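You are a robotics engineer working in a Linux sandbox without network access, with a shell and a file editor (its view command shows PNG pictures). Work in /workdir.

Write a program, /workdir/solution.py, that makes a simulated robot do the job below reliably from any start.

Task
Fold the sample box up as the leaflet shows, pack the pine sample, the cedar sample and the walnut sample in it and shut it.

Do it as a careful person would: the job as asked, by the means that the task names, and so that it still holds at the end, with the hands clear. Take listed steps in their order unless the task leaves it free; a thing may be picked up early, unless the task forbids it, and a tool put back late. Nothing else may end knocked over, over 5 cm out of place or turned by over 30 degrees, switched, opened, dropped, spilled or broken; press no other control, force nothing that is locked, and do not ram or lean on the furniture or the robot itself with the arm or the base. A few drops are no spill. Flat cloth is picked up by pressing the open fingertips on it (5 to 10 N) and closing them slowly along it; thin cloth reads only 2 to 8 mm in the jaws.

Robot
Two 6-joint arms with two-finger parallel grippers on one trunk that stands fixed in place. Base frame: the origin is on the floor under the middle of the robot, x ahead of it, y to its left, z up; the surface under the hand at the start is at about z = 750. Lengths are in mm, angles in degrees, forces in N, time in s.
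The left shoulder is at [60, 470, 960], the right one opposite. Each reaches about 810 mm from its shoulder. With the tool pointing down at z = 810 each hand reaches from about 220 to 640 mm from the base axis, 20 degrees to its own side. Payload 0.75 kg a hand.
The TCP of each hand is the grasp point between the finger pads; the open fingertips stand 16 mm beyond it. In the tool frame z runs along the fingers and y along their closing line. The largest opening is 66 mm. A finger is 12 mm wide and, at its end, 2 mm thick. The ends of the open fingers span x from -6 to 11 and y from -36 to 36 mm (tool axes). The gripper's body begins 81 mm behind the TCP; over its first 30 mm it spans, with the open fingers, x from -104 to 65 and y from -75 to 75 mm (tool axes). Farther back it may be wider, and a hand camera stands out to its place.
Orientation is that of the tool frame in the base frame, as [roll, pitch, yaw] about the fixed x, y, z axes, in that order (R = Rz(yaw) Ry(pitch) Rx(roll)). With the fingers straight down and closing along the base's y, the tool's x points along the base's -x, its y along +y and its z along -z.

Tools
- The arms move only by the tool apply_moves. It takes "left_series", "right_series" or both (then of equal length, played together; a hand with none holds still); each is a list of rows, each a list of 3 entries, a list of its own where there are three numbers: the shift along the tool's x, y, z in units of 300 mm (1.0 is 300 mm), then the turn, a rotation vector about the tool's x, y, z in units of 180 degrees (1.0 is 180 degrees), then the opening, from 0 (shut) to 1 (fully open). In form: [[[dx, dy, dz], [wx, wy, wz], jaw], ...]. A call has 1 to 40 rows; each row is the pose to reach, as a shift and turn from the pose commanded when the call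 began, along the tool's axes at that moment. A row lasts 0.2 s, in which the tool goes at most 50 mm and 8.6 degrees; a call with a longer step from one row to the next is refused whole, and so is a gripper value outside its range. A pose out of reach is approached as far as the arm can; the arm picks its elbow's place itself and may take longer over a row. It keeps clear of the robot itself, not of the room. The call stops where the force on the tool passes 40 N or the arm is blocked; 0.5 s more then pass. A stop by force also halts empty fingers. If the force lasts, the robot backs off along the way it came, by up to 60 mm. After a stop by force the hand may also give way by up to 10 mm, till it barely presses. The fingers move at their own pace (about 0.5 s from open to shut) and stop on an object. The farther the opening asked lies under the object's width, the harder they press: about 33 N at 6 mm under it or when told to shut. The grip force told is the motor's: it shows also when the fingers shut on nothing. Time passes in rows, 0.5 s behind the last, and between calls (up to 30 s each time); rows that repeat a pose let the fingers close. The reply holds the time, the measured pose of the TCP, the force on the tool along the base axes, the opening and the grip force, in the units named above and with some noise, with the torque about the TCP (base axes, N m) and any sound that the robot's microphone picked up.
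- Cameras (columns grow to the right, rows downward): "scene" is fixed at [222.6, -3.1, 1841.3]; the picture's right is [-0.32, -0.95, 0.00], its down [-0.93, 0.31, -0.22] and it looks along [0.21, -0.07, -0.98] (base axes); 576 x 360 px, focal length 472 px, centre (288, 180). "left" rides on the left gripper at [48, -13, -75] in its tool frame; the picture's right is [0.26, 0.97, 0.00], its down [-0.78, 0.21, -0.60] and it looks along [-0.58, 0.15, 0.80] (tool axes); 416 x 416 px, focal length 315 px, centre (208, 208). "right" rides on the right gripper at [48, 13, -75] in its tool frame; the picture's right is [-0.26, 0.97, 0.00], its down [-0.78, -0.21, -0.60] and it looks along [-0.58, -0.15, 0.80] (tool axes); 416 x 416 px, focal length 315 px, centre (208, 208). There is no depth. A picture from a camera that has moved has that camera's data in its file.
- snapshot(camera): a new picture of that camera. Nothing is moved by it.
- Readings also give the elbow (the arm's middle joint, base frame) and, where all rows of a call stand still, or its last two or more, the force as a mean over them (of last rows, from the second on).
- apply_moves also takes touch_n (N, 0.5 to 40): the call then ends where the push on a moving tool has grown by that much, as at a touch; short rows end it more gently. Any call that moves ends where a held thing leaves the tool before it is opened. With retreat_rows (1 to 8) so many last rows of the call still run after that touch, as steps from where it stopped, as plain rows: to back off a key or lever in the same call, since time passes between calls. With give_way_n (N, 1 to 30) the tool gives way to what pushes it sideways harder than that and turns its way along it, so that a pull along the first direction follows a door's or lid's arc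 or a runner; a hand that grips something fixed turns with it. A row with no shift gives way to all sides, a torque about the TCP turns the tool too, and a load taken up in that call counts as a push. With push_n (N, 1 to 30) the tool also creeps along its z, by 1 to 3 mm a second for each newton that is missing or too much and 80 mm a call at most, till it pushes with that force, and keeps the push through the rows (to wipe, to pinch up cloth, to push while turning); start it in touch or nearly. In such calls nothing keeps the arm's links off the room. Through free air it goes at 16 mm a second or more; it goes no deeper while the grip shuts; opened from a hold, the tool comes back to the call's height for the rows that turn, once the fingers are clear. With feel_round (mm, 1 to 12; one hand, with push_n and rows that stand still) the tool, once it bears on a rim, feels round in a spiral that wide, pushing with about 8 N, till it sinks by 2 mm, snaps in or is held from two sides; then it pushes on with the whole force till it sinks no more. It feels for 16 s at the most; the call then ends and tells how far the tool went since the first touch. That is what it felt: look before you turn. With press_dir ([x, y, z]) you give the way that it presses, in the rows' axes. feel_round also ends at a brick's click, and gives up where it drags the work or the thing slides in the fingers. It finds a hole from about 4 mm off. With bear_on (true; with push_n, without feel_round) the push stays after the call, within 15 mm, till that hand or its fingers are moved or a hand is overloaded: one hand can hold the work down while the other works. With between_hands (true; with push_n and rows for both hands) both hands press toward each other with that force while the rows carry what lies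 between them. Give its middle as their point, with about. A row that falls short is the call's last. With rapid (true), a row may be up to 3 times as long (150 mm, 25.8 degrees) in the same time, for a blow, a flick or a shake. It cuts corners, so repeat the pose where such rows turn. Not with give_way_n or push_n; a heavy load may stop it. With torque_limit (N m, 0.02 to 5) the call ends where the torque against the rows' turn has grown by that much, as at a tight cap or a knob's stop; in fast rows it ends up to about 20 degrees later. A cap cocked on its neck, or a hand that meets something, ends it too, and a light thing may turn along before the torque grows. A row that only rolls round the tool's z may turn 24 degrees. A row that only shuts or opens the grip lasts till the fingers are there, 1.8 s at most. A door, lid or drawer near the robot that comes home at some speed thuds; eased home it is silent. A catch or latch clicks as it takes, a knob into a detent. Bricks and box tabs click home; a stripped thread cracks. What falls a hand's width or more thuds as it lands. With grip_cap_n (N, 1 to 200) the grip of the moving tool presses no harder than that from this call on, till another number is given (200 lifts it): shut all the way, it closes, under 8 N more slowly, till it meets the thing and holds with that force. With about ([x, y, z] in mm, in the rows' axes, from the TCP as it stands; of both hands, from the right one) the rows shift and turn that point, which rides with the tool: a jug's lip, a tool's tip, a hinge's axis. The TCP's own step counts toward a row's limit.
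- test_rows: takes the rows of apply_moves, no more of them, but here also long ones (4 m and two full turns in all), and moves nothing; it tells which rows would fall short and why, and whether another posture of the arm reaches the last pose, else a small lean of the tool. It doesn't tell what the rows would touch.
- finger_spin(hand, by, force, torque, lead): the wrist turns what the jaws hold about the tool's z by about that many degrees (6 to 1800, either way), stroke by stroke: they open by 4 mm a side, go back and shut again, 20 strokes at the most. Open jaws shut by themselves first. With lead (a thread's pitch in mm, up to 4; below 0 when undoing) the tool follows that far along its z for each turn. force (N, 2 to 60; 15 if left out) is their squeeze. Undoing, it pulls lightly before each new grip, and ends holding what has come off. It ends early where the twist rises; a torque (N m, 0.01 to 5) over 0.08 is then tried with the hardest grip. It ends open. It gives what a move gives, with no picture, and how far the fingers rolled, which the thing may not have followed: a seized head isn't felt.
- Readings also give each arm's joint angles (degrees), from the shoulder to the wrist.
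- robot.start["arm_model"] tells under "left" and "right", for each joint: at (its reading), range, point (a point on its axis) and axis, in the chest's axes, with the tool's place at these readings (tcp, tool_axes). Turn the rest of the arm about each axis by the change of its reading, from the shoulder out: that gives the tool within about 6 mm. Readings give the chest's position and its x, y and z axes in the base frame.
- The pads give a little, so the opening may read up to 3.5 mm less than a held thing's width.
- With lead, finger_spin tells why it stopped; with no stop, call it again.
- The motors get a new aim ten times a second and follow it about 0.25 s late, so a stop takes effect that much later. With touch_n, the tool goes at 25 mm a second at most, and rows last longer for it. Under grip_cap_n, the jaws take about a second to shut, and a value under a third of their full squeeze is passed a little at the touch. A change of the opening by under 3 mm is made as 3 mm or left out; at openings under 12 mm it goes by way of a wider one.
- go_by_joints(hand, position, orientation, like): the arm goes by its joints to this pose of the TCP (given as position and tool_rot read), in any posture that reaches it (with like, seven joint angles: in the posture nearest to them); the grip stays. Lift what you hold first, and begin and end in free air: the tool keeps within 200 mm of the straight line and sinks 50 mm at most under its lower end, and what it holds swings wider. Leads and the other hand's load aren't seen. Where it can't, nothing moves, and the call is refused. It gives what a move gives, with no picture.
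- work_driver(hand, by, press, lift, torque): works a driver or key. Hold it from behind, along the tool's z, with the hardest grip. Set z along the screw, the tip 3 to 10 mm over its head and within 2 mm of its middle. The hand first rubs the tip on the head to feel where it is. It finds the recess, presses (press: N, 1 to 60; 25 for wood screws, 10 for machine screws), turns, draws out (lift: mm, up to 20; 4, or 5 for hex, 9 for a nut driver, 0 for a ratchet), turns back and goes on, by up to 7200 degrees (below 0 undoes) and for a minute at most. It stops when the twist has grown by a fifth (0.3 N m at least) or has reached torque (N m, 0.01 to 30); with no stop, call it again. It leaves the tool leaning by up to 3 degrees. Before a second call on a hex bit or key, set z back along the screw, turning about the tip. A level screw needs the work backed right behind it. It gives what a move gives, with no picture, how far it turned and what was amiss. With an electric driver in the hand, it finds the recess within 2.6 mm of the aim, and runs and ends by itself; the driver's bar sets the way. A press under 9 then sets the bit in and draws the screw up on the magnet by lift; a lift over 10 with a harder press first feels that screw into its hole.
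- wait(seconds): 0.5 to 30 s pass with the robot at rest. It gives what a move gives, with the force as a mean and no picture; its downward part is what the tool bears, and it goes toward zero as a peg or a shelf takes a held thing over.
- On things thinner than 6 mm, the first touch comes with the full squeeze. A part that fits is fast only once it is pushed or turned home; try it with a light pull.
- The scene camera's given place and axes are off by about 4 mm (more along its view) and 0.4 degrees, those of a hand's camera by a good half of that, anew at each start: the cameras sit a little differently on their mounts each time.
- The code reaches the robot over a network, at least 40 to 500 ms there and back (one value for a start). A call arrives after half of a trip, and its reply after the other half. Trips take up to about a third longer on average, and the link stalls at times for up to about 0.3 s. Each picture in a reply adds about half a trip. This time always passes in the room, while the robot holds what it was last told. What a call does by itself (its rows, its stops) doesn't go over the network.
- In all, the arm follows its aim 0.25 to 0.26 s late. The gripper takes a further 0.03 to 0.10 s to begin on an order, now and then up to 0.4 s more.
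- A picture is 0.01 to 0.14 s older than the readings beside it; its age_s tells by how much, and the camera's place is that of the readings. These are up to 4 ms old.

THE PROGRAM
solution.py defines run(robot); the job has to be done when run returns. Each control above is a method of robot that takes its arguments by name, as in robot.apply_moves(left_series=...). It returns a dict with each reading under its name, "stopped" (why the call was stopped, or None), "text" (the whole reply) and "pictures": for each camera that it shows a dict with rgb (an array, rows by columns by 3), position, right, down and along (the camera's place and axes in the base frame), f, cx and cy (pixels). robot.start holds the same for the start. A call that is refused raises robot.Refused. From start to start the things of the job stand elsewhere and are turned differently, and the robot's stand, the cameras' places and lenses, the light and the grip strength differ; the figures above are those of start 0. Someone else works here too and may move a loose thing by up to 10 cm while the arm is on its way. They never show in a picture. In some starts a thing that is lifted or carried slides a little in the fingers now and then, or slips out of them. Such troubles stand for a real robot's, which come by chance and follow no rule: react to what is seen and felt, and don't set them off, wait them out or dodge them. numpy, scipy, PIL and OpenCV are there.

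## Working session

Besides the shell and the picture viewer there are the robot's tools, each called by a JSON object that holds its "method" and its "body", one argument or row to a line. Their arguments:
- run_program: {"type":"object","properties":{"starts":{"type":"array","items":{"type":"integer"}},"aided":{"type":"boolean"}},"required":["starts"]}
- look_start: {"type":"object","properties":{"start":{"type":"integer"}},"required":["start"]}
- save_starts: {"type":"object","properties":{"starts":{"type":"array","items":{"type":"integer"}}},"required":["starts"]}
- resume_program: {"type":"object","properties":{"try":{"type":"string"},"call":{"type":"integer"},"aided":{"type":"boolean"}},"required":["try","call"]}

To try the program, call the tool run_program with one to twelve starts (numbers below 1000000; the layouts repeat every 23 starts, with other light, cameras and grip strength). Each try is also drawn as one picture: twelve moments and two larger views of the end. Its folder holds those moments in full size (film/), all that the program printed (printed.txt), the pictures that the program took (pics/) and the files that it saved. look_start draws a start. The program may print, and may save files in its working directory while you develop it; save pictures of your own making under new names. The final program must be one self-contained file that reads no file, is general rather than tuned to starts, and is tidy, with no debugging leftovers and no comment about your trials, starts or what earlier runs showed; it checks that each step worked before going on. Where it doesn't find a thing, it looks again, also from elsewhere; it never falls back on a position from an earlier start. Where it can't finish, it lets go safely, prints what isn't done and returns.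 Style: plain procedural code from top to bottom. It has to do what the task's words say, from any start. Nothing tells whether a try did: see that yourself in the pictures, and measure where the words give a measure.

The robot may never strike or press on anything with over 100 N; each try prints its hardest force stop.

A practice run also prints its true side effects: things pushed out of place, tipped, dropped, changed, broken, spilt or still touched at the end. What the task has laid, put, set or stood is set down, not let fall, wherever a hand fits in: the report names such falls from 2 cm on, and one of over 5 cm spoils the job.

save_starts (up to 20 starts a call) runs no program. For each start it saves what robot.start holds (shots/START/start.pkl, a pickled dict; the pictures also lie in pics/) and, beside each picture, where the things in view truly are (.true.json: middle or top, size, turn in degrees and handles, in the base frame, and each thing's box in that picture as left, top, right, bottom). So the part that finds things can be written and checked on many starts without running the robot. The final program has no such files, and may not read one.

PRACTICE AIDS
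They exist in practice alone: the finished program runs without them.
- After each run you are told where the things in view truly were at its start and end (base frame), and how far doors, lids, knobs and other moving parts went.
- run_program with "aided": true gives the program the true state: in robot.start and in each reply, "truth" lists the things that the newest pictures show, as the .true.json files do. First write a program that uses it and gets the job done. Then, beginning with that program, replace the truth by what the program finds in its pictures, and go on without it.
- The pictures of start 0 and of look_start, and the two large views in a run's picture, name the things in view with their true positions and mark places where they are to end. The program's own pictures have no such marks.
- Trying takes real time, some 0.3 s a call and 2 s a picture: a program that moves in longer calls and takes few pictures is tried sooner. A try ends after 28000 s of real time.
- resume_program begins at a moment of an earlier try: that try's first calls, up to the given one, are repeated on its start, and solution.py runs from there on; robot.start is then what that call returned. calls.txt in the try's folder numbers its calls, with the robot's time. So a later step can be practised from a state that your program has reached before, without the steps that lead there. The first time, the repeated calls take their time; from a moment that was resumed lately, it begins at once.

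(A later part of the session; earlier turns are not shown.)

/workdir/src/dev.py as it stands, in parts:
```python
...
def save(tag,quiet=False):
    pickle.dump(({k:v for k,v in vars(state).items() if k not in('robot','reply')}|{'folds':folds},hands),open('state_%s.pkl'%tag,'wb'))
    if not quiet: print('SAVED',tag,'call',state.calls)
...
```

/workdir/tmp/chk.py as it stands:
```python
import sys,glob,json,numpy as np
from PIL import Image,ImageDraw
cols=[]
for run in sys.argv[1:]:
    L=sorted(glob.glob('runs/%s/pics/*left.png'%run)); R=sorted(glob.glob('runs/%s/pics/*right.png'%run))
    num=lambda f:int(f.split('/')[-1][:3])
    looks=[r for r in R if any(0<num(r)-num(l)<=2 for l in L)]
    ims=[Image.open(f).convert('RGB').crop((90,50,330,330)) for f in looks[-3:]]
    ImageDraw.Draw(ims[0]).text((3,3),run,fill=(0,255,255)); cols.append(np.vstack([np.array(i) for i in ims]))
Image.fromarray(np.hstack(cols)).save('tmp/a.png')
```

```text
truly, at the start (base frame, mm): sample box middle [429.0, -27.0, 751.0], turned 6.0 degrees; pine sample middle [336.0, -298.0, 763.0], turned -63.0 degrees; sample box inside top [429.0, -26.0, 753.0], turned 6.0 degrees; cedar sample middle [478.0, -308.0, 763.0], turned -90.0 degrees; walnut sample middle [557.0, -262.0, 763.0], turned -119.0 degrees; sample box left side middle [318.0, -39.0, 751.0], turned to 0.0 degrees (shut 90.0, open 0.0); sample box left back ear middle [306.0, 77.0, 751.0], turned to 0.0 degrees (shut 90.0, open 0.0); sample box back wall middle [417.0, 89.0, 751.0], turned to -0.0 degrees (shut 90.0, open 0.0); sample box left front ear middle [330.0, -156.0, 751.0], turned to -0.0 degrees (shut 90.0, open 0.0); sample box front wall middle [441.0, -144.0, 751.0], turned to -0.0 degrees (shut 90.0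, open 0.0); sample box right side middle [541.0, -16.0, 751.0], turned to 0.0 degrees (shut 90.0, open 0.0); sample box left lid wing middle [304.0, 194.0, 751.0], turned to 0.0 degrees (shut 90.0, open 0.0); sample box wall top middle [444.0, -173.0, 751.0], turned to -0.0 degrees (shut 90.0, open 0.0); sample box right back ear middle [529.0, 100.0, 751.0], turned to 0.0 degrees (shut 90.0, open 0.0); sample box lid middle [406.0, 201.0, 751.0], turned to 0.0 degrees (shut 90.0, open 0.0); sample box inner wall middle [447.0, -201.0, 751.0], turned to 0.0 degrees (shut 90.0, open 0.0)
truly, at the end (base frame, mm): sample box wall top middle [399.0, -49.0, 803.0], turned to 89.9 degrees (shut 90.0, open 0.0); sample box front wall middle [399.0, -52.0, 777.0], turned to 89.5 degrees (shut 90.0, open 0.0); sample box inner wall middle [399.0, -45.0, 777.0], turned to 90.4 degrees (shut 90.0, open 0.0); sample box lid flap middle [399.0, -41.0, 779.0], turned to 85.3 degrees (shut 90.0, open 0.0); sample box lid middle [399.0, 47.0, 801.0], turned to 93.3 degrees (shut 90.0, open 0.0); sample box right lid wing middle [482.0, 43.0, 781.0], turned to 88.0 degrees (shut 90.0, open 0.0); sample box right side middle [486.0, 39.0, 777.0], turned to 89.9 degrees (shut 90.0, open 0.0); sample box left lid wing middle [317.0, 45.0, 781.0], turned to 88.0 degrees (shut 90.0, open 0.0); sample box left side middle [313.0, 41.0, 777.0], turned to 89.9 degrees (shut 90.0, open 0.0); sample box back wall middle [400.0, 133.0, 777.0], turned to 87.6 degrees (shut 90.0, open 0.0)
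truly, parts that move: sample box left side turns from 90 (shut) to 0 (open) degrees: 0 at the start, 0 to 160.9 on the way, 89.9 at the end; sample box left back ear turns from 90 (shut) to 0 (open) degrees: 0 at the start, -78.5 to 159.5 on the way, 89.5 at the end; sample box back wall turns from 90 (shut) to 0 (open) degrees: -0 at the start, -0.3 to 90.6 on the way, 87.6 at the end; sample box left front ear turns from 90 (shut) to 0 (open) degrees: -0 at the start, -78.5 to 150.2 on the way, 89.6 at the end; sample box front wall turns from 90 (shut) to 0 (open) degrees: -0 at the start, -0.1 to 90.7 on the way, 89.5 at the end; sample box right side turns from 90 (shut) to 0 (open) degrees: 0 at the start, 0 to 161 on the way, 89.9 at the end; sample box left lid wing turns from 90 (shut) to 0 (open) degrees: 0 at the start, 0 to 146.4 on the way, 88 at the end; sample box wall top turns from 90 (shut) to 0 (open) degrees: -0 at the start, -0 to 96.8 on the way, 89.9 at the end
The box is folded, packed and shut.

start 539: the program ran to its end; ended at 868 s after 414 calls; force stops 0; side effects: none; picture: runs/119_start539/film.png
truly, at the start (base frame, mm): sample box middle [415.0, 32.0, 751.0], turned 1.0 degrees; pine sample middle [345.0, -292.0, 763.0], turned -109.0 degrees; sample box inside top [415.0, 33.0, 753.0], turned 1.0 degrees; cedar sample middle [449.0, -342.0, 763.0], turned -102.0 degrees; walnut sample middle [571.0, -330.0, 763.0], turned -74.0 degrees; sample box left side middle [303.0, 30.0, 751.0], turned to 0.0 degrees (shut 90.0, open 0.0); sample box left front ear middle [305.0, -87.0, 751.0], turned to -0.0 degrees (shut 90.0, open 0.0); sample box left back ear middle [302.0, 147.0, 751.0], turned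 to 0.0 degrees (shut 90.0, open 0.0); sample box front wall middle [417.0, -86.0, 751.0], turned to -0.0 degrees (shut 90.0, open 0.0); sample box back wall middle [414.0, 149.0, 751.0], turned to -0.0 degrees (shut 90.0, open 0.0); sample box wall top middle [417.0, -114.0, 751.0], turned to -0.0 degrees (shut 90.0, open 0.0); sample box right side middle [528.0, 33.0, 751.0], turned to 0.0 degrees (shut 90.0, open 0.0); sample box inner wall middle [418.0, -143.0, 751.0], turned to 0.0 degrees (shut 90.0, open 0.0); sample box right front ear middle [529.0, -84.0, 751.0], turned to -0.0 degrees (shut 90.0, open 0.0); sample box right back ear middle [526.0, 150.0, 751.0], turned to 0.0 degrees (shut 90.0, open 0.0); sample box left lid wing middle [310.0, 263.0, 751.0], turned to 0.0 degrees (shut 90.0, open 0.0)
truly, at the end (base frame, mm): sample box wall top middle [401.0, -46.0, 803.0], turned to 89.0 degrees (shut 90.0, open 0.0); sample box front wall middle [401.0, -50.0, 777.0], turned to 89.5 degrees (shut 90.0, open 0.0); sample box lid flap middle [401.0, -39.0, 780.0], turned to 85.6 degrees (shut 90.0, open 0.0); sample box inner wall middle [401.0, -43.0, 777.0], turned to 91.5 degrees (shut 90.0, open 0.0); sample box lid middle [401.0, 49.0, 802.0], turned to 92.8 degrees (shut 90.0, open 0.0); sample box right lid wing middle [484.0, 46.0, 782.0], turned to 88.4 degrees (shut 90.0, open 0.0); sample box right side middle [488.0, 42.0, 777.0], turned to 90.1 degrees (shut 90.0, open 0.0); sample box left lid wing middle [318.0, 46.0, 782.0], turned to 88.3 degrees (shut 90.0, open 0.0); sample box left side middle [315.0, 42.0, 777.0], turned to 90.1 degrees (shut 90.0, open 0.0); sample box back wall middle [401.0, 135.0, 777.0], turned to 87.5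 degrees (shut 90.0, open 0.0); leaflet middle [748.0, 55.0, 883.0], turned -91.0 degrees
truly, parts that move: sample box left side turns from 90 (shut) to 0 (open) degrees: 0 at the start, 0 to 160.6 on the way, 90.1 at the end; sample box left front ear turns from 90 (shut) to 0 (open) degrees: -0 at the start, -77.5 to 151.6 on the way, 89.6 at the end; sample box left back ear turns from 90 (shut) to 0 (open) degrees: 0 at the start, -77.4 to 158.8 on the way, 89.5 at the end; sample box front wall turns from 90 (shut) to 0 (open) degrees: -0 at the start, -0.1 to 90.8 on the way, 89.5 at the end; sample box back wall turns from 90 (shut) to 0 (open) degrees: -0 at the start, -0.7 to 90.6 on the way, 87.5 at the end; sample box wall top turns from 90 (shut) to 0 (open) degrees: -0 at the start, -0 to 97.3 on the way, 89 at the end; sample box right side turns from 90 (shut) to 0 (open) degrees: 0 at the start, 0 to 160.8 on the way, 90.1 at the end; sample box inner wall turns from 90 (shut) to 0 (open) degrees: 0 at the start, 0 to 110.6 on the way, 91.5 at the end
The box is folded, packed and shut.

start 540: the program ran to its end; ended at 842 s after 427 calls; force stops 0; side effects: none; picture: runs/119_start540/film.png
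truly, at the start (base frame, mm): sample box middle [426.0, 21.0, 751.0], turned 9.0 degrees; pine sample middle [342.0, -305.0, 763.0], turned -108.0 degrees; sample box inside top [426.0, 22.0, 753.0], turned 9.0 degrees; cedar sample middle [502.0, -342.0, 763.0], turned -120.0 degrees; walnut sample middle [602.0, -254.0, 763.0], turned -96.0 degrees; sample box left side middle [315.0, 4.0, 751.0], turned to 0.0 degrees (shut 90.0, open 0.0); sample box left back ear middle [298.0, 119.0, 751.0], turned to 0.0 degrees (shut 90.0, open 0.0); sample box left front ear middle [333.0, -112.0, 751.0], turned to -0.0 degrees (shut 90.0, open 0.0); sample box back wall middle [408.0, 137.0, 751.0], turned to -0.0 degrees (shut 90.0, open 0.0); sample box front wall middle [444.0, -95.0, 751.0], turned to -0.0 degrees (shut 90.0, open 0.0); sample box wall top middle [448.0, -124.0, 751.0], turned to -0.0 degrees (shut 90.0, open 0.0); sample box right side middle [537.0, 38.0, 751.0], turned to 0.0 degrees (shut 90.0, open 0.0); sample box inner wall middle [453.0, -152.0, 751.0], turned to 0.0 degrees (shut 90.0, open 0.0); sample box right back ear middle [519.0, 153.0, 751.0], turned to 0.0 degrees (shut 90.0, open 0.0); sample box right front ear middle [555.0, -78.0, 751.0], turned to -0.0 degrees (shut 90.0, open 0.0); sample box left lid wing middle [290.0, 235.0, 751.0], turned to 0.0 degrees (shut 90.0, open 0.0)
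truly, at the end (base frame, mm): sample box wall top middle [395.0, -42.0, 803.0], turned to 88.9 degrees (shut 90.0, open 0.0); sample box front wall middle [395.0, -45.0, 777.0], turned to 89.5 degrees (shut 90.0, open 0.0); sample box lid flap middle [395.0, -34.0, 782.0], turned to 86.1 degrees (shut 90.0, open 0.0); sample box inner wall middle [395.0, -39.0, 777.0], turned to 91.5 degrees (shut 90.0, open 0.0); sample box lid middle [396.0, 54.0, 803.0], turned to 92.3 degrees (shut 90.0, open 0.0); sample box right lid wing middle [478.0, 50.0, 783.0], turned to 88.4 degrees (shut 90.0, open 0.0); sample box right side middle [482.0, 46.0, 777.0], turned to 89.9 degrees (shut 90.0, open 0.0); sample box left lid wing middle [313.0, 51.0, 783.0], turned to 88.0 degrees (shut 90.0, open 0.0); sample box left side middle [309.0, 47.0, 777.0], turned to 89.9 degrees (shut 90.0, open 0.0); sample box back wall middle [396.0, 139.0, 777.0], turned to 87.5 degrees (shut 90.0, open 0.0)
truly, parts that move: sample box left side turns from 90 (shut) to 0 (open) degrees: 0 at the start, 0 to 161.3 on the way, 89.9 at the end; sample box left back ear turns from 90 (shut) to 0 (open) degrees: 0 at the start, -78.8 to 156.8 on the way, 89.5 at the end; sample box left front ear turns from 90 (shut) to 0 (open) degrees: -0 at the start, -78.9 to 155.3 on the way, 89.6 at the end; sample box back wall turns from 90 (shut) to 0 (open) degrees: -0 at the start, -0.9 to 90.6 on the way, 87.5 at the end; sample box front wall turns from 90 (shut) to 0 (open) degrees: -0 at the start, -0.1 to 90.8 on the way, 89.5 at the end; sample box wall top turns from 90 (shut) to 0 (open) degrees: -0 at the start, -0 to 96.6 on the way, 88.9 at the end; sample box right side turns from 90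 (shut) to 0 (open) degrees: 0 at the start, 0 to 160.9 on the way, 89.9 at the end; sample box inner wall turns from 90 (shut) to 0 (open) degrees: 0 at the start, 0 to 111 on the way, 91.5 at the end
The box is folded, packed and shut.

start 541: the program ran to its end; ended at 833 s after 432 calls; force stops 0; side effects: none; picture: runs/119_start541/film.png
truly, at the start (base frame, mm): sample box middle [386.0, -4.0, 751.0], turned 5.0 degrees; pine sample middle [354.0, -311.0, 763.0], turned -85.0 degrees; sample box inside top [386.0, -2.0, 753.0], turned 5.0 degrees; cedar sample middle [454.0, -314.0, 763.0], turned -83.0 degrees; walnut sample middle [572.0, -326.0, 763.0], turned -118.0 degrees; sample box left side middle [274.0, -14.0, 751.0], turned to -0.0 degrees (shut 90.0, open 0.0); sample box back wall middle [375.0, 113.0, 751.0], turned to -0.0 degrees (shut 90.0, open 0.0); sample box front wall middle [396.0, -121.0, 751.0], turned to -0.0 degrees (shut 90.0, open 0.0); sample box left back ear middle [264.0, 102.0, 751.0], turned to 0.0 degrees (shut 90.0, open 0.0); sample box left front ear middle [285.0, -131.0, 751.0], turned to -0.0 degrees (shut 90.0, open 0.0); sample box right side middle [497.0, 6.0, 751.0], turned to 0.0 degrees (shut 90.0, open 0.0); sample box wall top middle [399.0, -150.0, 751.0], turned to -0.0 degrees (shut 90.0, open 0.0); sample box inner wall middle [401.0, -178.0, 751.0], turned to 0.0 degrees (shut 90.0, open 0.0); sample box right back ear middle [487.0, 122.0, 751.0], turned to 0.0 degrees (shut 90.0, open 0.0); sample box right front ear middle [508.0, -111.0, 751.0], turned to -0.0 degrees (shut 90.0, open 0.0); sample box lid middle [365.0, 224.0, 751.0], turned to 0.0 degrees (shut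 90.0, open 0.0)
truly, at the end (base frame, mm): sample box wall top middle [392.0, -50.0, 802.0], turned to 90.6 degrees (shut 90.0, open 0.0); sample box front wall middle [392.0, -54.0, 777.0], turned to 89.5 degrees (shut 90.0, open 0.0); sample box lid flap middle [392.0, -43.0, 781.0], turned to 85.8 degrees (shut 90.0, open 0.0); sample box inner wall middle [392.0, -47.0, 777.0], turned to 89.9 degrees (shut 90.0, open 0.0); sample box lid middle [391.0, 45.0, 802.0], turned to 92.5 degrees (shut 90.0, open 0.0); sample box right lid wing middle [474.0, 42.0, 782.0], turned to 88.0 degrees (shut 90.0, open 0.0); sample box right side middle [477.0, 39.0, 777.0], turned to 89.9 degrees (shut 90.0, open 0.0); sample box left lid wing middle [308.0, 41.0, 782.0], turned to 88.0 degrees (shut 90.0, open 0.0); sample box left side middle [304.0, 37.0, 777.0], turned to 89.9 degrees (shut 90.0, open 0.0); sample box back wall middle [390.0, 131.0, 777.0], turned to 87.5 degrees (shut 90.0, open 0.0)
truly, parts that move: sample box left side turns from 90 (shut) to 0 (open) degrees: -0 at the start, -0 to 161.2 on the way, 89.9 at the end; sample box back wall turns from 90 (shut) to 0 (open) degrees: -0 at the start, -0.2 to 90.6 on the way, 87.5 at the end; sample box front wall turns from 90 (shut) to 0 (open) degrees: -0 at the start, -0.1 to 90.8 on the way, 89.5 at the end; sample box left back ear turns from 90 (shut) to 0 (open) degrees: 0 at the start, -78.9 to 156.1 on the way, 89.5 at the end; sample box left front ear turns from 90 (shut) to 0 (open) degrees: -0 at the start, -78.9 to 154.1 on the way, 89.6 at the end; sample box right side turns from 90 (shut) to 0 (open) degrees: 0 at the start, 0 to 161.2 on the way, 89.9 at the end; sample box wall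 top turns from 90 (shut) to 0 (open) degrees: -0 at the start, -0 to 97 on the way, 90.6 at the end; sample box inner wall turns from 90 (shut) to 0 (open) degrees: 0 at the start, 0 to 113.4 on the way, 89.9 at the end
The box is folded, packed and shut.

start 542: the program ran to its end; ended at 868 s after 457 calls; force stops 1, the hardest at 40 N; side effects: none; picture: runs/119_start542/film.png
truly, at the start (base frame, mm): sample box middle [407.0, 33.0, 751.0], turned 17.0 degrees; pine sample middle [355.0, -329.0, 763.0], turned -91.0 degrees; sample box inside top [407.0, 35.0, 753.0], turned 17.0 degrees; cedar sample middle [463.0, -239.0, 763.0], turned -94.0 degrees; walnut sample middle [566.0, -263.0, 763.0], turned -99.0 degrees; sample box left side middle [300.0, 1.0, 751.0], turned to 0.0 degrees (shut 90.0, open 0.0); sample box back wall middle [374.0, 146.0, 751.0], turned to -0.0 degrees (shut 90.0, open 0.0); sample box left back ear middle [266.0, 113.0, 751.0], turned to 0.0 degrees (shut 90.0, open 0.0); sample box right side middle [515.0, 66.0, 751.0], turned to 0.0 degrees (shut 90.0, open 0.0); sample box front wall middle [441.0, -79.0, 751.0], turned to -0.0 degrees (shut 90.0, open 0.0); sample box right back ear middle [481.0, 177.0, 751.0], turned to 0.0 degrees (shut 90.0, open 0.0); sample box left front ear middle [334.0, -112.0, 751.0], turned to -0.0 degrees (shut 90.0, open 0.0); sample box lid middle [341.0, 253.0, 751.0], turned to 0.0 degrees (shut 90.0, open 0.0); sample box left lid wing middle [243.0, 227.0, 751.0], turned to 0.0 degrees (shut 90.0, open 0.0); sample box inner wall middle [458.0, -134.0, 751.0], turned to -0.0 degrees (shut 90.0, open 0.0); sample box wall top middle [450.0, -107.0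, 751.0], turned to -0.0 degrees (shut 90.0, open 0.0)
truly, at the end (base frame, mm): sample box wall top middle [394.0, -45.0, 803.0], turned to 89.0 degrees (shut 90.0, open 0.0); sample box front wall middle [394.0, -48.0, 777.0], turned to 89.5 degrees (shut 90.0, open 0.0); sample box lid flap middle [394.0, -37.0, 780.0], turned to 85.6 degrees (shut 90.0, open 0.0); sample box inner wall middle [394.0, -42.0, 777.0], turned to 91.4 degrees (shut 90.0, open 0.0); sample box lid middle [393.0, 51.0, 802.0], turned to 92.9 degrees (shut 90.0, open 0.0); sample box right lid wing middle [476.0, 48.0, 782.0], turned to 88.8 degrees (shut 90.0, open 0.0); sample box right side middle [480.0, 44.0, 777.0], turned to 89.9 degrees (shut 90.0, open 0.0); sample box left lid wing middle [311.0, 47.0, 782.0], turned to 88.0 degrees (shut 90.0, open 0.0); sample box left side middle [307.0, 43.0, 777.0], turned to 89.9 degrees (shut 90.0, open 0.0); sample box back wall middle [393.0, 136.0, 777.0], turned to 87.5 degrees (shut 90.0, open 0.0); leaflet middle [743.0, -36.0, 883.0], turned -87.0 degrees
truly, parts that move: sample box left side turns from 90 (shut) to 0 (open) degrees: 0 at the start, 0 to 161 on the way, 89.9 at the end; sample box back wall turns from 90 (shut) to 0 (open) degrees: -0 at the start, -0.4 to 90.6 on the way, 87.5 at the end; sample box left back ear turns from 90 (shut) to 0 (open) degrees: 0 at the start, -78.8 to 161.8 on the way, 89.5 at the end; sample box right side turns from 90 (shut) to 0 (open) degrees: 0 at the start, 0 to 160.9 on the way, 89.9 at the end; sample box front wall turns from 90 (shut) to 0 (open) degrees: -0 at the start, -0.1 to 90.8 on the way, 89.5 at the end; sample box right back ear turns from 90 (shut) to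 0 (open) degrees: 0 at the start, -78.3 to 159.4 on the way, 89.5 at the end; sample box left front ear turns from 90 (shut) to 0 (open) degrees: -0 at the start, -78.9 to 151.4 on the way, 89.6 at the end; sample box lid turns from 90 (shut) to 0 (open) degrees: 0 at the start, -1.2 to 92.9 on the way, 92.9 at the end
raising the far side: a move was stopped: stopped in row 5 (right hand): the force on the tool passed its limit at 40 N (the readings are from after the stop); the commanded pose is now the measured one
packing the walnut sample: a move was stopped: stopped in row 4 (right hand): the held thing left the tool; the commanded pose is now the measured one
The box is folded, packed and shut.

start 543: the program ran to its end; ended at 801 s after 431 calls; force stops 0; side effects: none; picture: runs/119_start543/film.png
truly, at the start (base frame, mm): sample box middle [453.0, 42.0, 751.0], turned 19.0 degrees; pine sample middle [371.0, -297.0, 763.0], turned -70.0 degrees; sample box inside top [452.0, 44.0, 753.0], turned 19.0 degrees; cedar sample middle [467.0, -294.0, 763.0], turned -62.0 degrees; walnut sample middle [588.0, -278.0, 763.0], turned -114.0 degrees; sample box left side middle [346.0, 6.0, 751.0], turned to 0.0 degrees (shut 90.0, open 0.0); sample box left back ear middle [309.0, 117.0, 751.0], turned to 0.0 degrees (shut 90.0, open 0.0); sample box left front ear middle [384.0, -105.0, 751.0], turned to -0.0 degrees (shut 90.0, open 0.0); sample box back wall middle [415.0, 153.0, 751.0], turned to -0.0 degrees (shut 90.0, open 0.0); sample box front wall middle [490.0, -69.0, 751.0], turned to -0.0 degrees (shut 90.0, open 0.0); sample box wall top middle [499.0, -96.0, 751.0], turned to -0.0 degrees (shut 90.0, open 0.0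); sample box right side middle [559.0, 78.0, 751.0], turned to 0.0 degrees (shut 90.0, open 0.0); sample box inner wall middle [509.0, -123.0, 751.0], turned to 0.0 degrees (shut 90.0, open 0.0); sample box left lid wing middle [281.0, 230.0, 751.0], turned to 0.0 degrees (shut 90.0, open 0.0); sample box right back ear middle [521.0, 189.0, 751.0], turned to 0.0 degrees (shut 90.0, open 0.0); sample box lid middle [379.0, 259.0, 751.0], turned to 0.0 degrees (shut 90.0, open 0.0)
truly, at the end (base frame, mm): sample box wall top middle [397.0, -46.0, 803.0], turned to 89.0 degrees (shut 90.0, open 0.0); sample box front wall middle [397.0, -50.0, 777.0], turned to 89.5 degrees (shut 90.0, open 0.0); sample box lid flap middle [397.0, -38.0, 782.0], turned to 86.8 degrees (shut 90.0, open 0.0); sample box inner wall middle [397.0, -43.0, 777.0], turned to 90.8 degrees (shut 90.0, open 0.0); sample box lid middle [398.0, 49.0, 803.0], turned to 92.3 degrees (shut 90.0, open 0.0); sample box left lid wing middle [315.0, 46.0, 783.0], turned to 88.0 degrees (shut 90.0, open 0.0); sample box right side middle [484.0, 42.0, 777.0], turned to 90.1 degrees (shut 90.0, open 0.0); sample box left side middle [311.0, 43.0, 777.0], turned to 90.1 degrees (shut 90.0, open 0.0); sample box back wall middle [398.0, 135.0, 777.0], turned to 87.5 degrees (shut 90.0, open 0.0)
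truly, parts that move: sample box left side turns from 90 (shut) to 0 (open) degrees: 0 at the start, 0 to 161 on the way, 90.1 at the end; sample box left back ear turns from 90 (shut) to 0 (open) degrees: 0 at the start, -78.6 to 158.1 on the way, 89.5 at the end; sample box left front ear turns from 90 (shut) to 0 (open) degrees: -0 at the start, -78.6 to 149.7 on the way, 89.6 at the end; sample box back wall turns from 90 (shut) to 0 (open) degrees: -0 at the start, -0.5 to 90.6 on the way, 87.5 at the end; sample box front wall turns from 90 (shut) to 0 (open) degrees: -0 at the start, -0.1 to 90.6 on the way, 89.5 at the end; sample box wall top turns from 90 (shut) to 0 (open) degrees: -0 at the start, -0 to 97.3 on the way, 89 at the end; sample box right side turns from 90 (shut) to 0 (open) degrees: 0 at the start, 0 to 160.9 on the way, 90.1 at the end; sample box inner wall turns from 90 (shut) to 0 (open) degrees: 0 at the start, 0 to 111.6 on the way, 90.8 at the end
The box is folded, packed and shut.
```

```bash
cd /workdir && python3 tmp/chk.py 119_start53{2,3,4,5,6,7} && cp tmp/a.png tmp/b.png && python3 tmp/chk.py 119_start53{8,9} 119_start54{0,1,2,3}; grep -n -i "stop\|force" runs/119_start542/calls.txt | head; sed -n 40,75p runs/119_start542/calls.txt | cut -c1-160; sed -n 1,90p src/40_fold.py
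```

```text
40 59.1 s snapshot
41 62.1 s apply_moves
42 63.1 s apply_moves
43 64.8 s apply_moves
44 66.4 s apply_moves
45 68.4 s apply_moves
46 70.2 s apply_moves
47 70.3 s snapshot
48 70.5 s snapshot
49 73.5 s apply_moves
50 75.9 s apply_moves
51 77.7 s apply_moves
52 78.7 s apply_moves
53 79.8 s apply_moves
54 81.4 s apply_moves
55 83.0 s apply_moves
56 84.6 s apply_moves
57 86.1 s apply_moves
58 87.3 s apply_moves
59 89.9 s apply_moves
60 91.1 s apply_moves
61 93.9 s apply_moves
62 96.0 s apply_moves
63 96.8 s go_by_joints
64 97.7 s go_by_joints
65 97.8 s snapshot
66 97.9 s snapshot
67 101.7 s apply_moves
68 104.1 s apply_moves
69 105.9 s apply_moves
70 106.9 s apply_moves
71 108.0 s apply_moves
72 109.6 s apply_moves
73 111.2 s apply_moves
74 112.8 s apply_moves
75 118.2 s apply_moves


# ---------------------------------------------------------------- folding

def raised(goal, height):
    """The same aim higher up, without its push."""
    return room_aim(goal.tip + [0, 0, height], goal.rot, goal.jaw, goal.finger, shut=goal.shut)


def pause(seconds):
    call('wait', seconds=seconds)


def hold_down(name, spot, force=14, swing=0):
    """Presses the box's floor to the table with a hand's shut fingers; swing turns the hand out of the other's way."""
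    rot = lean(-90, 24, swing - 90) if name == 'left' else lean(82, 35, swing + 82)
    goal = aim((*spot, 5), rot, push=(0, 0, -6))
    move(**{name: raised(goal, 95)})
    move(**{name: [raised(goal, 10), goal]}, step=20)
    bear(name, (0, 0, -force))


def bear(name, push):
    """Makes a hand that is in touch with the box push with this force from where it is."""
    hand = hands[name]
    hand.drag[:] = 0
    adopt_aim(hand)
    move(**{name: room_aim(hand.aim.tip, hand.aim.rot, hand.aim.jaw, 0, box_frame()[1] @ push, hand.aim.shut)})


def let_off(name, height=90):
    """Takes the push off a hand and lifts it straight up from where it is."""
    hand = hands[name]
    adopt_aim(hand)
    move(**{name: [raised(hand.aim, 1), raised(hand.aim, 12), raised(hand.aim, height)]})


def rim_aim(name, crease, outward, rot):
    """For a panel that lies flat: makes aims for the outer finger by its distance out from the crease and height."""
    axes = turn('z', outward)
    finger = 1 if rot[:, 1] @ axes[:, 0] > 0 else -1
    corner = 4.7 * abs(rot[2, 0])

    def at(out, z, push=(0, 0), jaw=1.0):
        return aim([*crease, 0] + axes @ [out, 0, z + corner], rot, jaw, finger, axes @ [push[0], 0, push[1]])

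    def where():
        out, _, z = (tip_now(hands[name], finger) - [*crease, 0]) @ axes
        return np.array([out, z - corner])
    return at, where


def prise(name, at, where, length, push, lift, top):
    """Lifts a panel that lies flat by the friction on its edge, so that it stays a little off the table."""
    def on_edge(angle):
        along, across = ray(angle)
        return at(*(along * length - across * 2), -push * along + across * lift * min(1, angle / 33))

    move(**{name: at(length + 8, 85)})
    move(**{name: [at(length + 8, 10), at(length + 8, 0, (0, -4))]}, step=20)
    move(**{name: [at(length, 0, (-4, -4)), at(length, 0, (-push, -3))]}, step=4, rest=1)
    move(**{name: [on_edge(angle) for angle in np.linspace(5, top, 9)]}, rest=15)
    log('rim', where(), np.hypot(*where()))
    move(**{name: [at(*(ray(top * 0.7)[0] * length), (-4, 0)), at(length + 3, 20), at(length + 9, 12)]}, step=8)


def fold_side(side):
    """Raises the far (1) or near (-1) side and folds it over so far that it springs back to upright."""
    line, tilt = (5, 31) if side == 1 else (-25, 12)
    crease, outward = (86.5 * side, line), 90 - 90 * side
    at, where = rim_aim('left', crease, outward, turn('y', 13 * side) @ lean(-90, tilt, -90))
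    over = rim_aim('left', crease, outward, turn('y', 10 * side) @ lean(-90, 33, -90))[0]

    def behind(angle):
        along, across = ray(angle)
        place = [0, 1.5] - across * 1.5 + (along * 51 - ray(76)[0] * 10 if angle < 76 else along * 41)
        push = ray(max(150, 90 + angle))[0] * np.interp(angle, [125, 150], [3, 10])
        return (at if angle < 85 else over)(*place, push, np.interp(angle, [50, 110], [1, 0.55]))

    move(left=aim((140 * side, 130, 110), lean(-90, tilt - 5, -90), 1))
    hold_down('right', (-40 if side == 1 else 46, line), swing=20 if side == 1 else 0)
    bear('right', (5 * side, 0, -21))
    if folds[SIDES[side] + ' side'] < 14:
        prise('left', at, where, 51, 13, 7, 38)
    else:
        move(left=[at(59, 90), at(59, 12)], step=20)
    move(left=[at(59, 0, (0, -2)), at(49, 0, (-3, -1))], step=6)
    angle = 158
    move(left=[behind(a) for a in np.linspace(16, angle, 18)])
    for _ in range(4):
```

View /workdir/tmp/b.png

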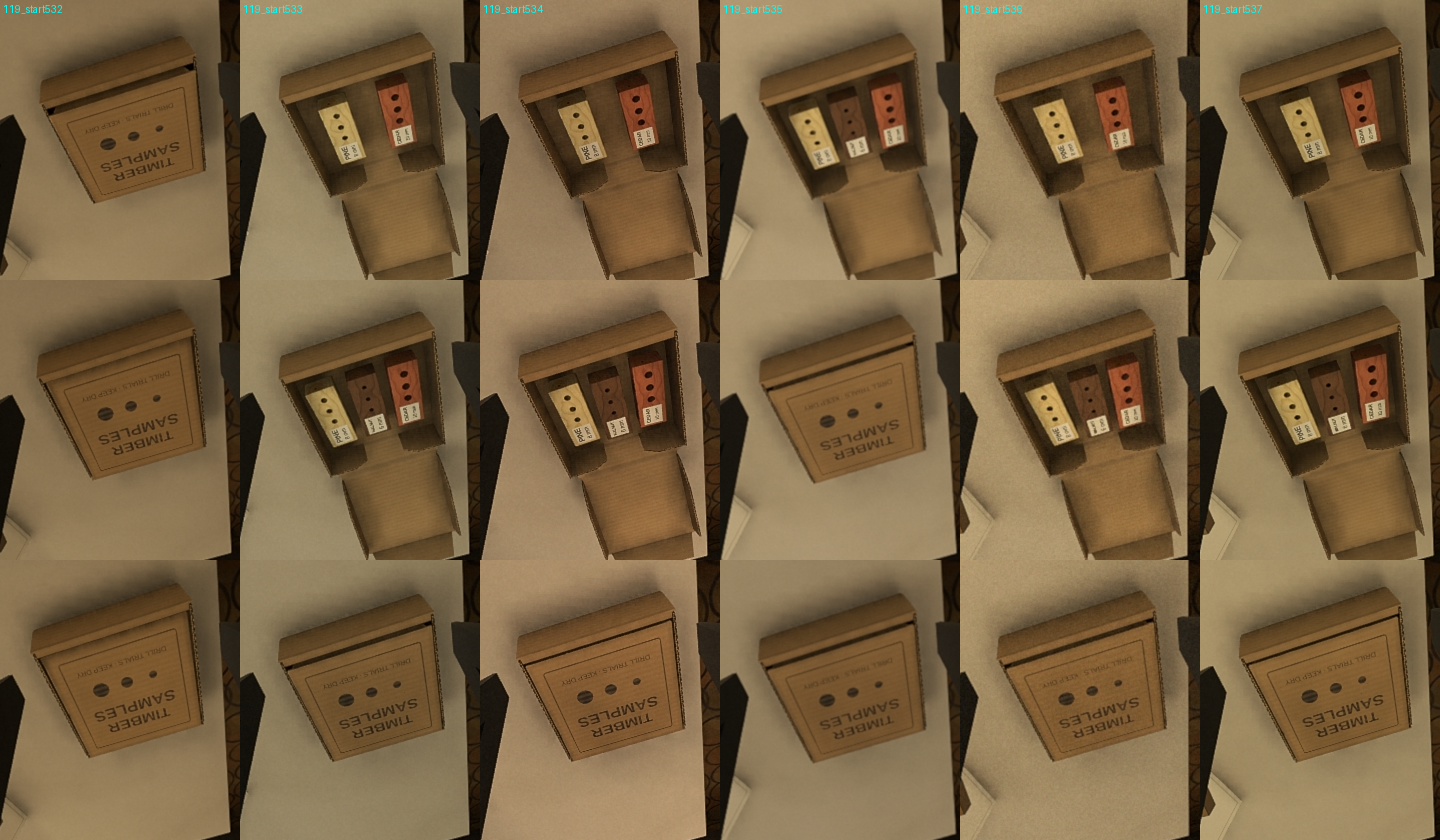

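View /workdir/tmp/a.png

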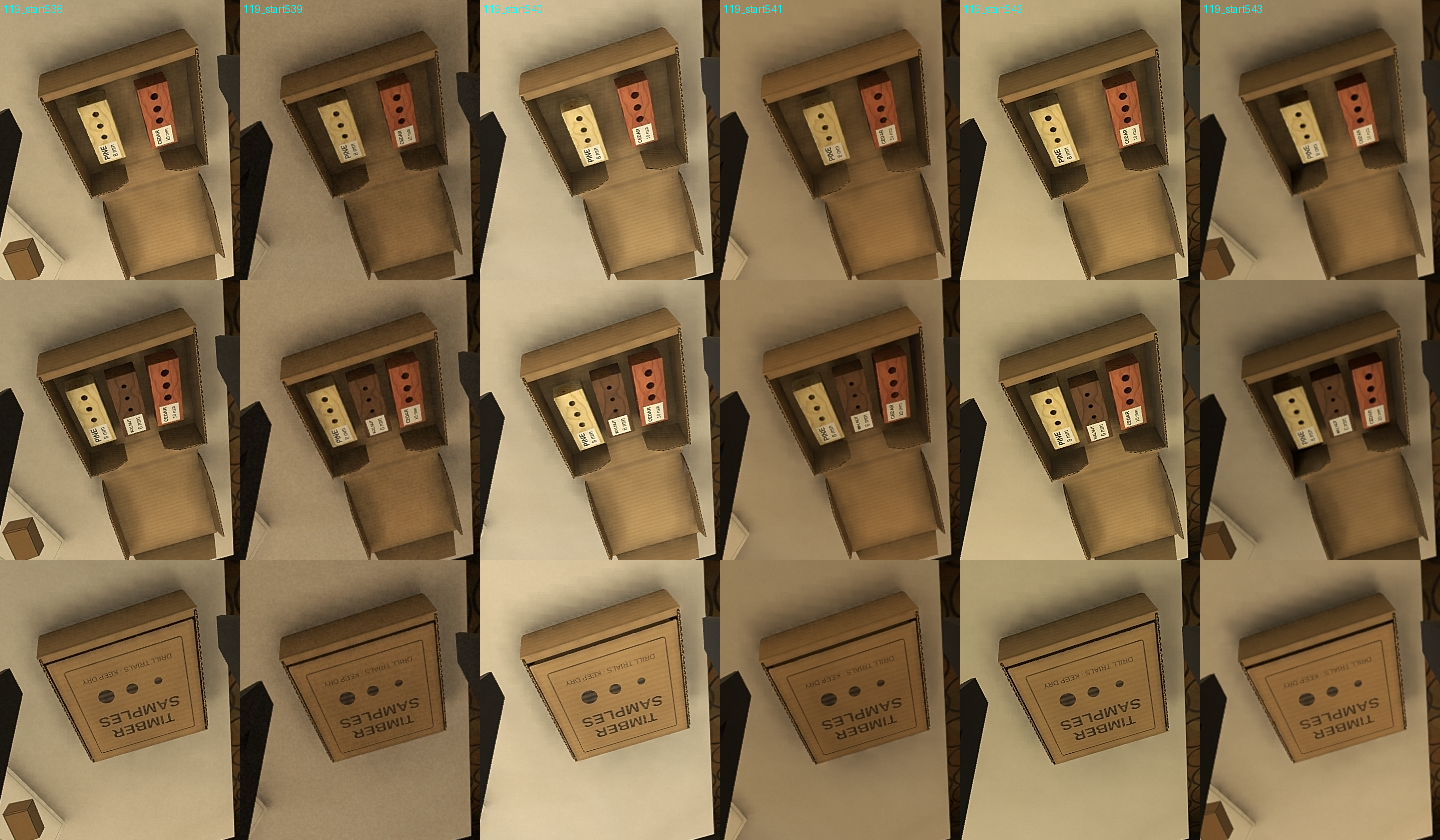

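```bash
cd /workdir && python3 - <<'E'
import glob,numpy as np
from PIL import Image,ImageDraw
run='119_start532'
L=sorted(glob.glob('runs/%s/pics/*left.png'%run)); R=sorted(glob.glob('runs/%s/pics/*right.png'%run))
num=lambda f:int(f.split('/')[-1][:3])
looks=[r for r in R if any(0<num(r)-num(l)<=2 for l in L)][-10:]
ims=[]
for f in looks:
    im=Image.open(f).convert('RGB').resize((300,300)); ImageDraw.Draw(im).text((3,3),f[-13:],fill=(0,255,255)); ims.append(np.array(im))
Image.fromarray(np.vstack([np.hstack(ims[:5]),np.hstack(ims[5:])])).save('tmp/a.png')
E
ls runs/119_start532 runs/119_start532/film
```

```text
runs/119_start532:
calls.txt
film
film.png
pics
printed.txt
solution.py

runs/119_start532/film:
00_0s.png
01_41s.png
02_69s.png
03_109s.png
04_137s.png
05_201s.png
06_260s.png
07_369s.png
08_464s.png
09_645s.png
10_754s.png
11_885s.png
```

View /workdir/tmp/a.png

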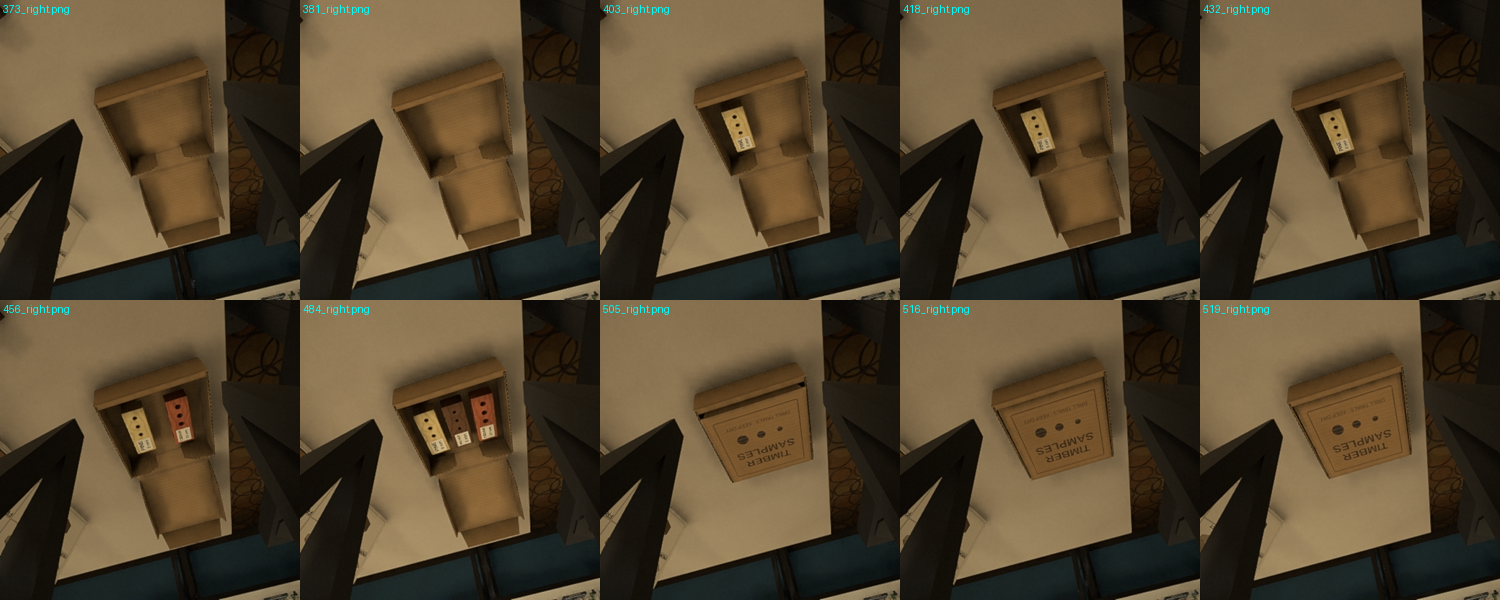

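{"method": "run_program", "body": {
  "starts": [544,545,546,547,548,549,550,551,552,553,554,555]
}}

```text
start 544: the program ran to its end; ended at 817 s after 420 calls; force stops 0; side effects: none; picture: runs/120_start544/film.png
truly, at the start (base frame, mm): sample box middle [405.0, 35.0, 751.0], turned 1.0 degrees; sample box inside top [405.0, 36.0, 753.0], turned 1.0 degrees; cedar sample middle [508.0, -316.0, 763.0], turned -121.0 degrees; walnut sample middle [589.0, -198.0, 763.0], turned -86.0 degrees; sample box left side middle [293.0, 32.0, 751.0], turned to 0.0 degrees (shut 90.0, open 0.0); sample box left back ear middle [290.0, 149.0, 751.0], turned to 0.0 degrees (shut 90.0, open 0.0); sample box left front ear middle [296.0, -86.0, 751.0], turned to -0.0 degrees (shut 90.0, open 0.0); sample box back wall middle [402.0, 152.0, 751.0], turned to -0.0 degrees (shut 90.0, open 0.0); sample box inner wall middle [409.0, -140.0, 751.0], turned to 0.0 degrees (shut 90.0, open 0.0); sample box front wall middle [408.0, -82.0, 751.0], turned to -0.0 degrees (shut 90.0, open 0.0); sample box wall top middle [409.0, -111.0, 751.0], turned to -0.0 degrees (shut 90.0, open 0.0); sample box left lid wing middle [297.0, 265.0, 751.0], turned to 0.0 degrees (shut 90.0, open 0.0); sample box right side middle [517.0, 38.0, 751.0], turned to 0.0 degrees (shut 90.0, open 0.0); sample box lid middle [399.0, 264.0, 751.0], turned to 0.0 degrees (shut 90.0, open 0.0); sample box right back ear middle [514.0, 154.0, 751.0], turned to 0.0 degrees (shut 90.0, open 0.0); sample box right front ear middle [520.0, -80.0, 751.0], turned to -0.0 degrees (shut 90.0, open 0.0)
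truly, at the end (base frame, mm): sample box wall top middle [394.0, -48.0, 803.0], turned to 90.4 degrees (shut 90.0, open 0.0); sample box lid flap middle [394.0, -41.0, 784.0], turned to 86.6 degrees (shut 90.0, open 0.0); sample box front wall middle [394.0, -52.0, 777.0], turned to 89.5 degrees (shut 90.0, open 0.0); sample box lid middle [396.0, 47.0, 804.0], turned to 91.7 degrees (shut 90.0, open 0.0); sample box left lid wing middle [313.0, 45.0, 784.0], turned to 88.0 degrees (shut 90.0, open 0.0); sample box right side middle [482.0, 38.0, 777.0], turned to 90.1 degrees (shut 90.0, open 0.0); sample box left side middle [310.0, 42.0, 777.0], turned to 90.1 degrees (shut 90.0, open 0.0); sample box back wall middle [398.0, 133.0, 777.0], turned to 87.4 degrees (shut 90.0, open 0.0); leaflet middle [754.0, -60.0, 883.0], turned -88.0 degrees
truly, parts that move: sample box left side turns from 90 (shut) to 0 (open) degrees: 0 at the start, 0 to 160.9 on the way, 90.1 at the end; sample box left back ear turns from 90 (shut) to 0 (open) degrees: 0 at the start, -78.4 to 156.1 on the way, 89.5 at the end; sample box left front ear turns from 90 (shut) to 0 (open) degrees: -0 at the start, -78.4 to 150.5 on the way, 89.6 at the end; sample box back wall turns from 90 (shut) to 0 (open) degrees: -0 at the start, -1.1 to 90.6 on the way, 87.4 at the end; sample box inner wall turns from 90 (shut) to 0 (open) degrees: 0 at the start, 0 to 110.9 on the way, 90.1 at the end; sample box front wall turns from 90 (shut) to 0 (open) degrees: -0 at the start, -0.1 to 90.6 on the way, 89.5 at the end; sample box wall top turns from 90 (shut) to 0 (open) degrees: -0 at the start, -0 to 97.2 on the way, 90.4 at the end; sample box left lid wing turns from 90 (shut) to 0 (open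) degrees: 0 at the start, 0 to 150.1 on the way, 88 at the end
The box is folded, packed and shut.

start 545: the program ran to its end; ended at 831 s after 420 calls; force stops 0; side effects: none; picture: runs/120_start545/film.png
truly, at the start (base frame, mm): sample box middle [441.0, 10.0, 751.0], turned -11.0 degrees; pine sample middle [329.0, -266.0, 763.0], turned -115.0 degrees; sample box inside top [442.0, 11.0, 753.0], turned -11.0 degrees; cedar sample middle [418.0, -266.0, 763.0], turned -74.0 degrees; walnut sample middle [557.0, -262.0, 763.0], turned -75.0 degrees; sample box left side middle [331.0, 31.0, 751.0], turned to 0.0 degrees (shut 90.0, open 0.0); sample box left back ear middle [354.0, 146.0, 752.0], turned to 0.0 degrees (shut 90.0, open 0.0); sample box left front ear middle [309.0, -84.0, 751.0], turned to 0.0 degrees (shut 90.0, open 0.0); sample box back wall middle [464.0, 125.0, 751.0], turned to -0.0 degrees (shut 90.0, open 0.0); sample box front wall middle [419.0, -105.0, 751.0], turned to 0.0 degrees (shut 90.0, open 0.0); sample box wall top middle [413.0, -134.0, 752.0], turned to 0.0 degrees (shut 90.0, open 0.0); sample box right side middle [552.0, -12.0, 751.0], turned to 0.0 degrees (shut 90.0, open 0.0); sample box inner wall middle [408.0, -162.0, 752.0], turned to 0.0 degrees (shut 90.0, open 0.0); sample box left lid wing middle [386.0, 258.0, 751.0], turned to 0.0 degrees (shut 90.0, open 0.0); sample box right back ear middle [574.0, 103.0, 752.0], turned to 0.0 degrees (shut 90.0, open 0.0); sample box lid middle [486.0, 235.0, 751.0], turned to 0.0 degrees (shut 90.0, open 0.0)
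truly, at the end (base frame, mm): sample box wall top middle [401.0, -49.0, 803.0], turned to 90.0 degrees (shut 90.0, open 0.0); sample box lid flap middle [402.0, -41.0, 783.0], turned to 86.2 degrees (shut 90.0, open 0.0); sample box front wall middle [401.0, -52.0, 777.0], turned to 89.5 degrees (shut 90.0, open 0.0); sample box inner wall middle [401.0, -46.0, 777.0], turned to 90.5 degrees (shut 90.0, open 0.0); sample box lid middle [402.0, 47.0, 803.0], turned to 92.1 degrees (shut 90.0, open 0.0); sample box right lid wing middle [485.0, 42.0, 783.0], turned to 88.0 degrees (shut 90.0, open 0.0); sample box left lid wing middle [320.0, 44.0, 783.0], turned to 88.0 degrees (shut 90.0, open 0.0); sample box right side middle [489.0, 39.0, 777.0], turned to 89.9 degrees (shut 90.0, open 0.0); sample box left side middle [316.0, 40.0, 777.0], turned to 89.9 degrees (shut 90.0, open 0.0); sample box back wall middle [403.0, 132.0, 777.0], turned to 87.5 degrees (shut 90.0, open 0.0)
truly, parts that move: sample box left side turns from 90 (shut) to 0 (open) degrees: 0 at the start, 0 to 161.2 on the way, 89.9 at the end; sample box left back ear turns from 90 (shut) to 0 (open) degrees: 0 at the start, -78.8 to 156.8 on the way, 89.5 at the end; sample box left front ear turns from 90 (shut) to 0 (open) degrees: 0 at the start, -78.8 to 151.6 on the way, 89.6 at the end; sample box back wall turns from 90 (shut) to 0 (open) degrees: -0 at the start, -0.9 to 90.6 on the way, 87.5 at the end; sample box front wall turns from 90 (shut) to 0 (open) degrees: 0 at the start, -0.1 to 90.9 on the way, 89.5 at the end; sample box wall top turns from 90 (shut) to 0 (open) degrees: 0 at the start, 0 to 97 on the way, 90 at the end; sample box right side turns from 90 (shut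) to 0 (open) degrees: 0 at the start, 0 to 161.1 on the way, 89.9 at the end; sample box inner wall turns from 90 (shut) to 0 (open) degrees: 0 at the start, 0 to 110.6 on the way, 90.5 at the end
The box is folded, packed and shut.

start 546: the program ran to its end; ended at 831 s after 439 calls; force stops 0; side effects: none; picture: runs/120_start546/film.png
truly, at the start (base frame, mm): sample box middle [470.0, 45.0, 751.0], turned -9.0 degrees; pine sample middle [400.0, -302.0, 763.0], turned -75.0 degrees; sample box inside top [470.0, 47.0, 753.0], turned -9.0 degrees; cedar sample middle [474.0, -278.0, 763.0], turned -87.0 degrees; walnut sample middle [539.0, -311.0, 763.0], turned -81.0 degrees; sample box left side middle [359.0, 63.0, 751.0], turned to 0.0 degrees (shut 90.0, open 0.0); sample box left front ear middle [341.0, -53.0, 751.0], turned to -0.0 degrees (shut 90.0, open 0.0); sample box left back ear middle [378.0, 178.0, 751.0], turned to 0.0 degrees (shut 90.0, open 0.0); sample box inner wall middle [442.0, -127.0, 751.0], turned to 0.0 degrees (shut 90.0, open 0.0); sample box front wall middle [451.0, -71.0, 751.0], turned to -0.0 degrees (shut 90.0, open 0.0); sample box wall top middle [447.0, -99.0, 751.0], turned to -0.0 degrees (shut 90.0, open 0.0); sample box back wall middle [489.0, 161.0, 751.0], turned to -0.0 degrees (shut 90.0, open 0.0); sample box left lid wing middle [406.0, 291.0, 751.0], turned to 0.0 degrees (shut 90.0, open 0.0); sample box right front ear middle [562.0, -89.0, 751.0], turned to -0.0 degrees (shut 90.0, open 0.0); sample box right side middle [581.0, 27.0, 751.0], turned to 0.0 degrees (shut 90.0, open 0.0); sample box lid middle [507.0, 271.0, 751.0], turned to 0.0 degrees (shut 90.0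, open 0.0)
truly, at the end (base frame, mm): sample box wall top middle [394.0, -44.0, 803.0], turned to 89.1 degrees (shut 90.0, open 0.0); sample box lid flap middle [394.0, -36.0, 786.0], turned to 87.7 degrees (shut 90.0, open 0.0); sample box front wall middle [395.0, -47.0, 777.0], turned to 89.5 degrees (shut 90.0, open 0.0); sample box lid middle [393.0, 52.0, 805.0], turned to 91.1 degrees (shut 90.0, open 0.0); sample box left lid wing middle [310.0, 47.0, 785.0], turned to 88.0 degrees (shut 90.0, open 0.0); sample box right side middle [479.0, 46.0, 777.0], turned to 90.0 degrees (shut 90.0, open 0.0); sample box left side middle [306.0, 43.0, 777.0], turned to 89.9 degrees (shut 90.0, open 0.0); sample box back wall middle [391.0, 138.0, 777.0], turned to 87.4 degrees (shut 90.0, open 0.0); leaflet middle [760.0, 6.0, 883.0], turned -85.0 degrees
truly, parts that move: sample box left side turns from 90 (shut) to 0 (open) degrees: 0 at the start, 0 to 160.3 on the way, 89.9 at the end; sample box left front ear turns from 90 (shut) to 0 (open) degrees: -0 at the start, -76.6 to 149.4 on the way, 89.6 at the end; sample box left back ear turns from 90 (shut) to 0 (open) degrees: 0 at the start, -76.6 to 159.7 on the way, 89.4 at the end; sample box inner wall turns from 90 (shut) to 0 (open) degrees: 0 at the start, 0 to 111.5 on the way, 90.7 at the end; sample box front wall turns from 90 (shut) to 0 (open) degrees: -0 at the start, -0.1 to 90.6 on the way, 89.5 at the end; sample box wall top turns from 90 (shut) to 0 (open) degrees: -0 at the start, -0 to 96.9 on the way, 89.1 at the end; sample box back wall turns from 90 (shut) to 0 (open) degrees: -0 at the start, -0.4 to 90.6 on the way, 87.4 at the end; sample box left lid wing turns from 90 (shut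) to 0 (open) degrees: 0 at the start, 0 to 150.7 on the way, 88 at the end
packing the cedar sample: a move was stopped: stopped in row 5 (right hand): the held thing left the tool; the commanded pose is now the measured one
The box is folded, packed and shut.

start 547: the program ran to its end; ended at 827 s after 438 calls; force stops 0; side effects: none; picture: runs/120_start547/film.png
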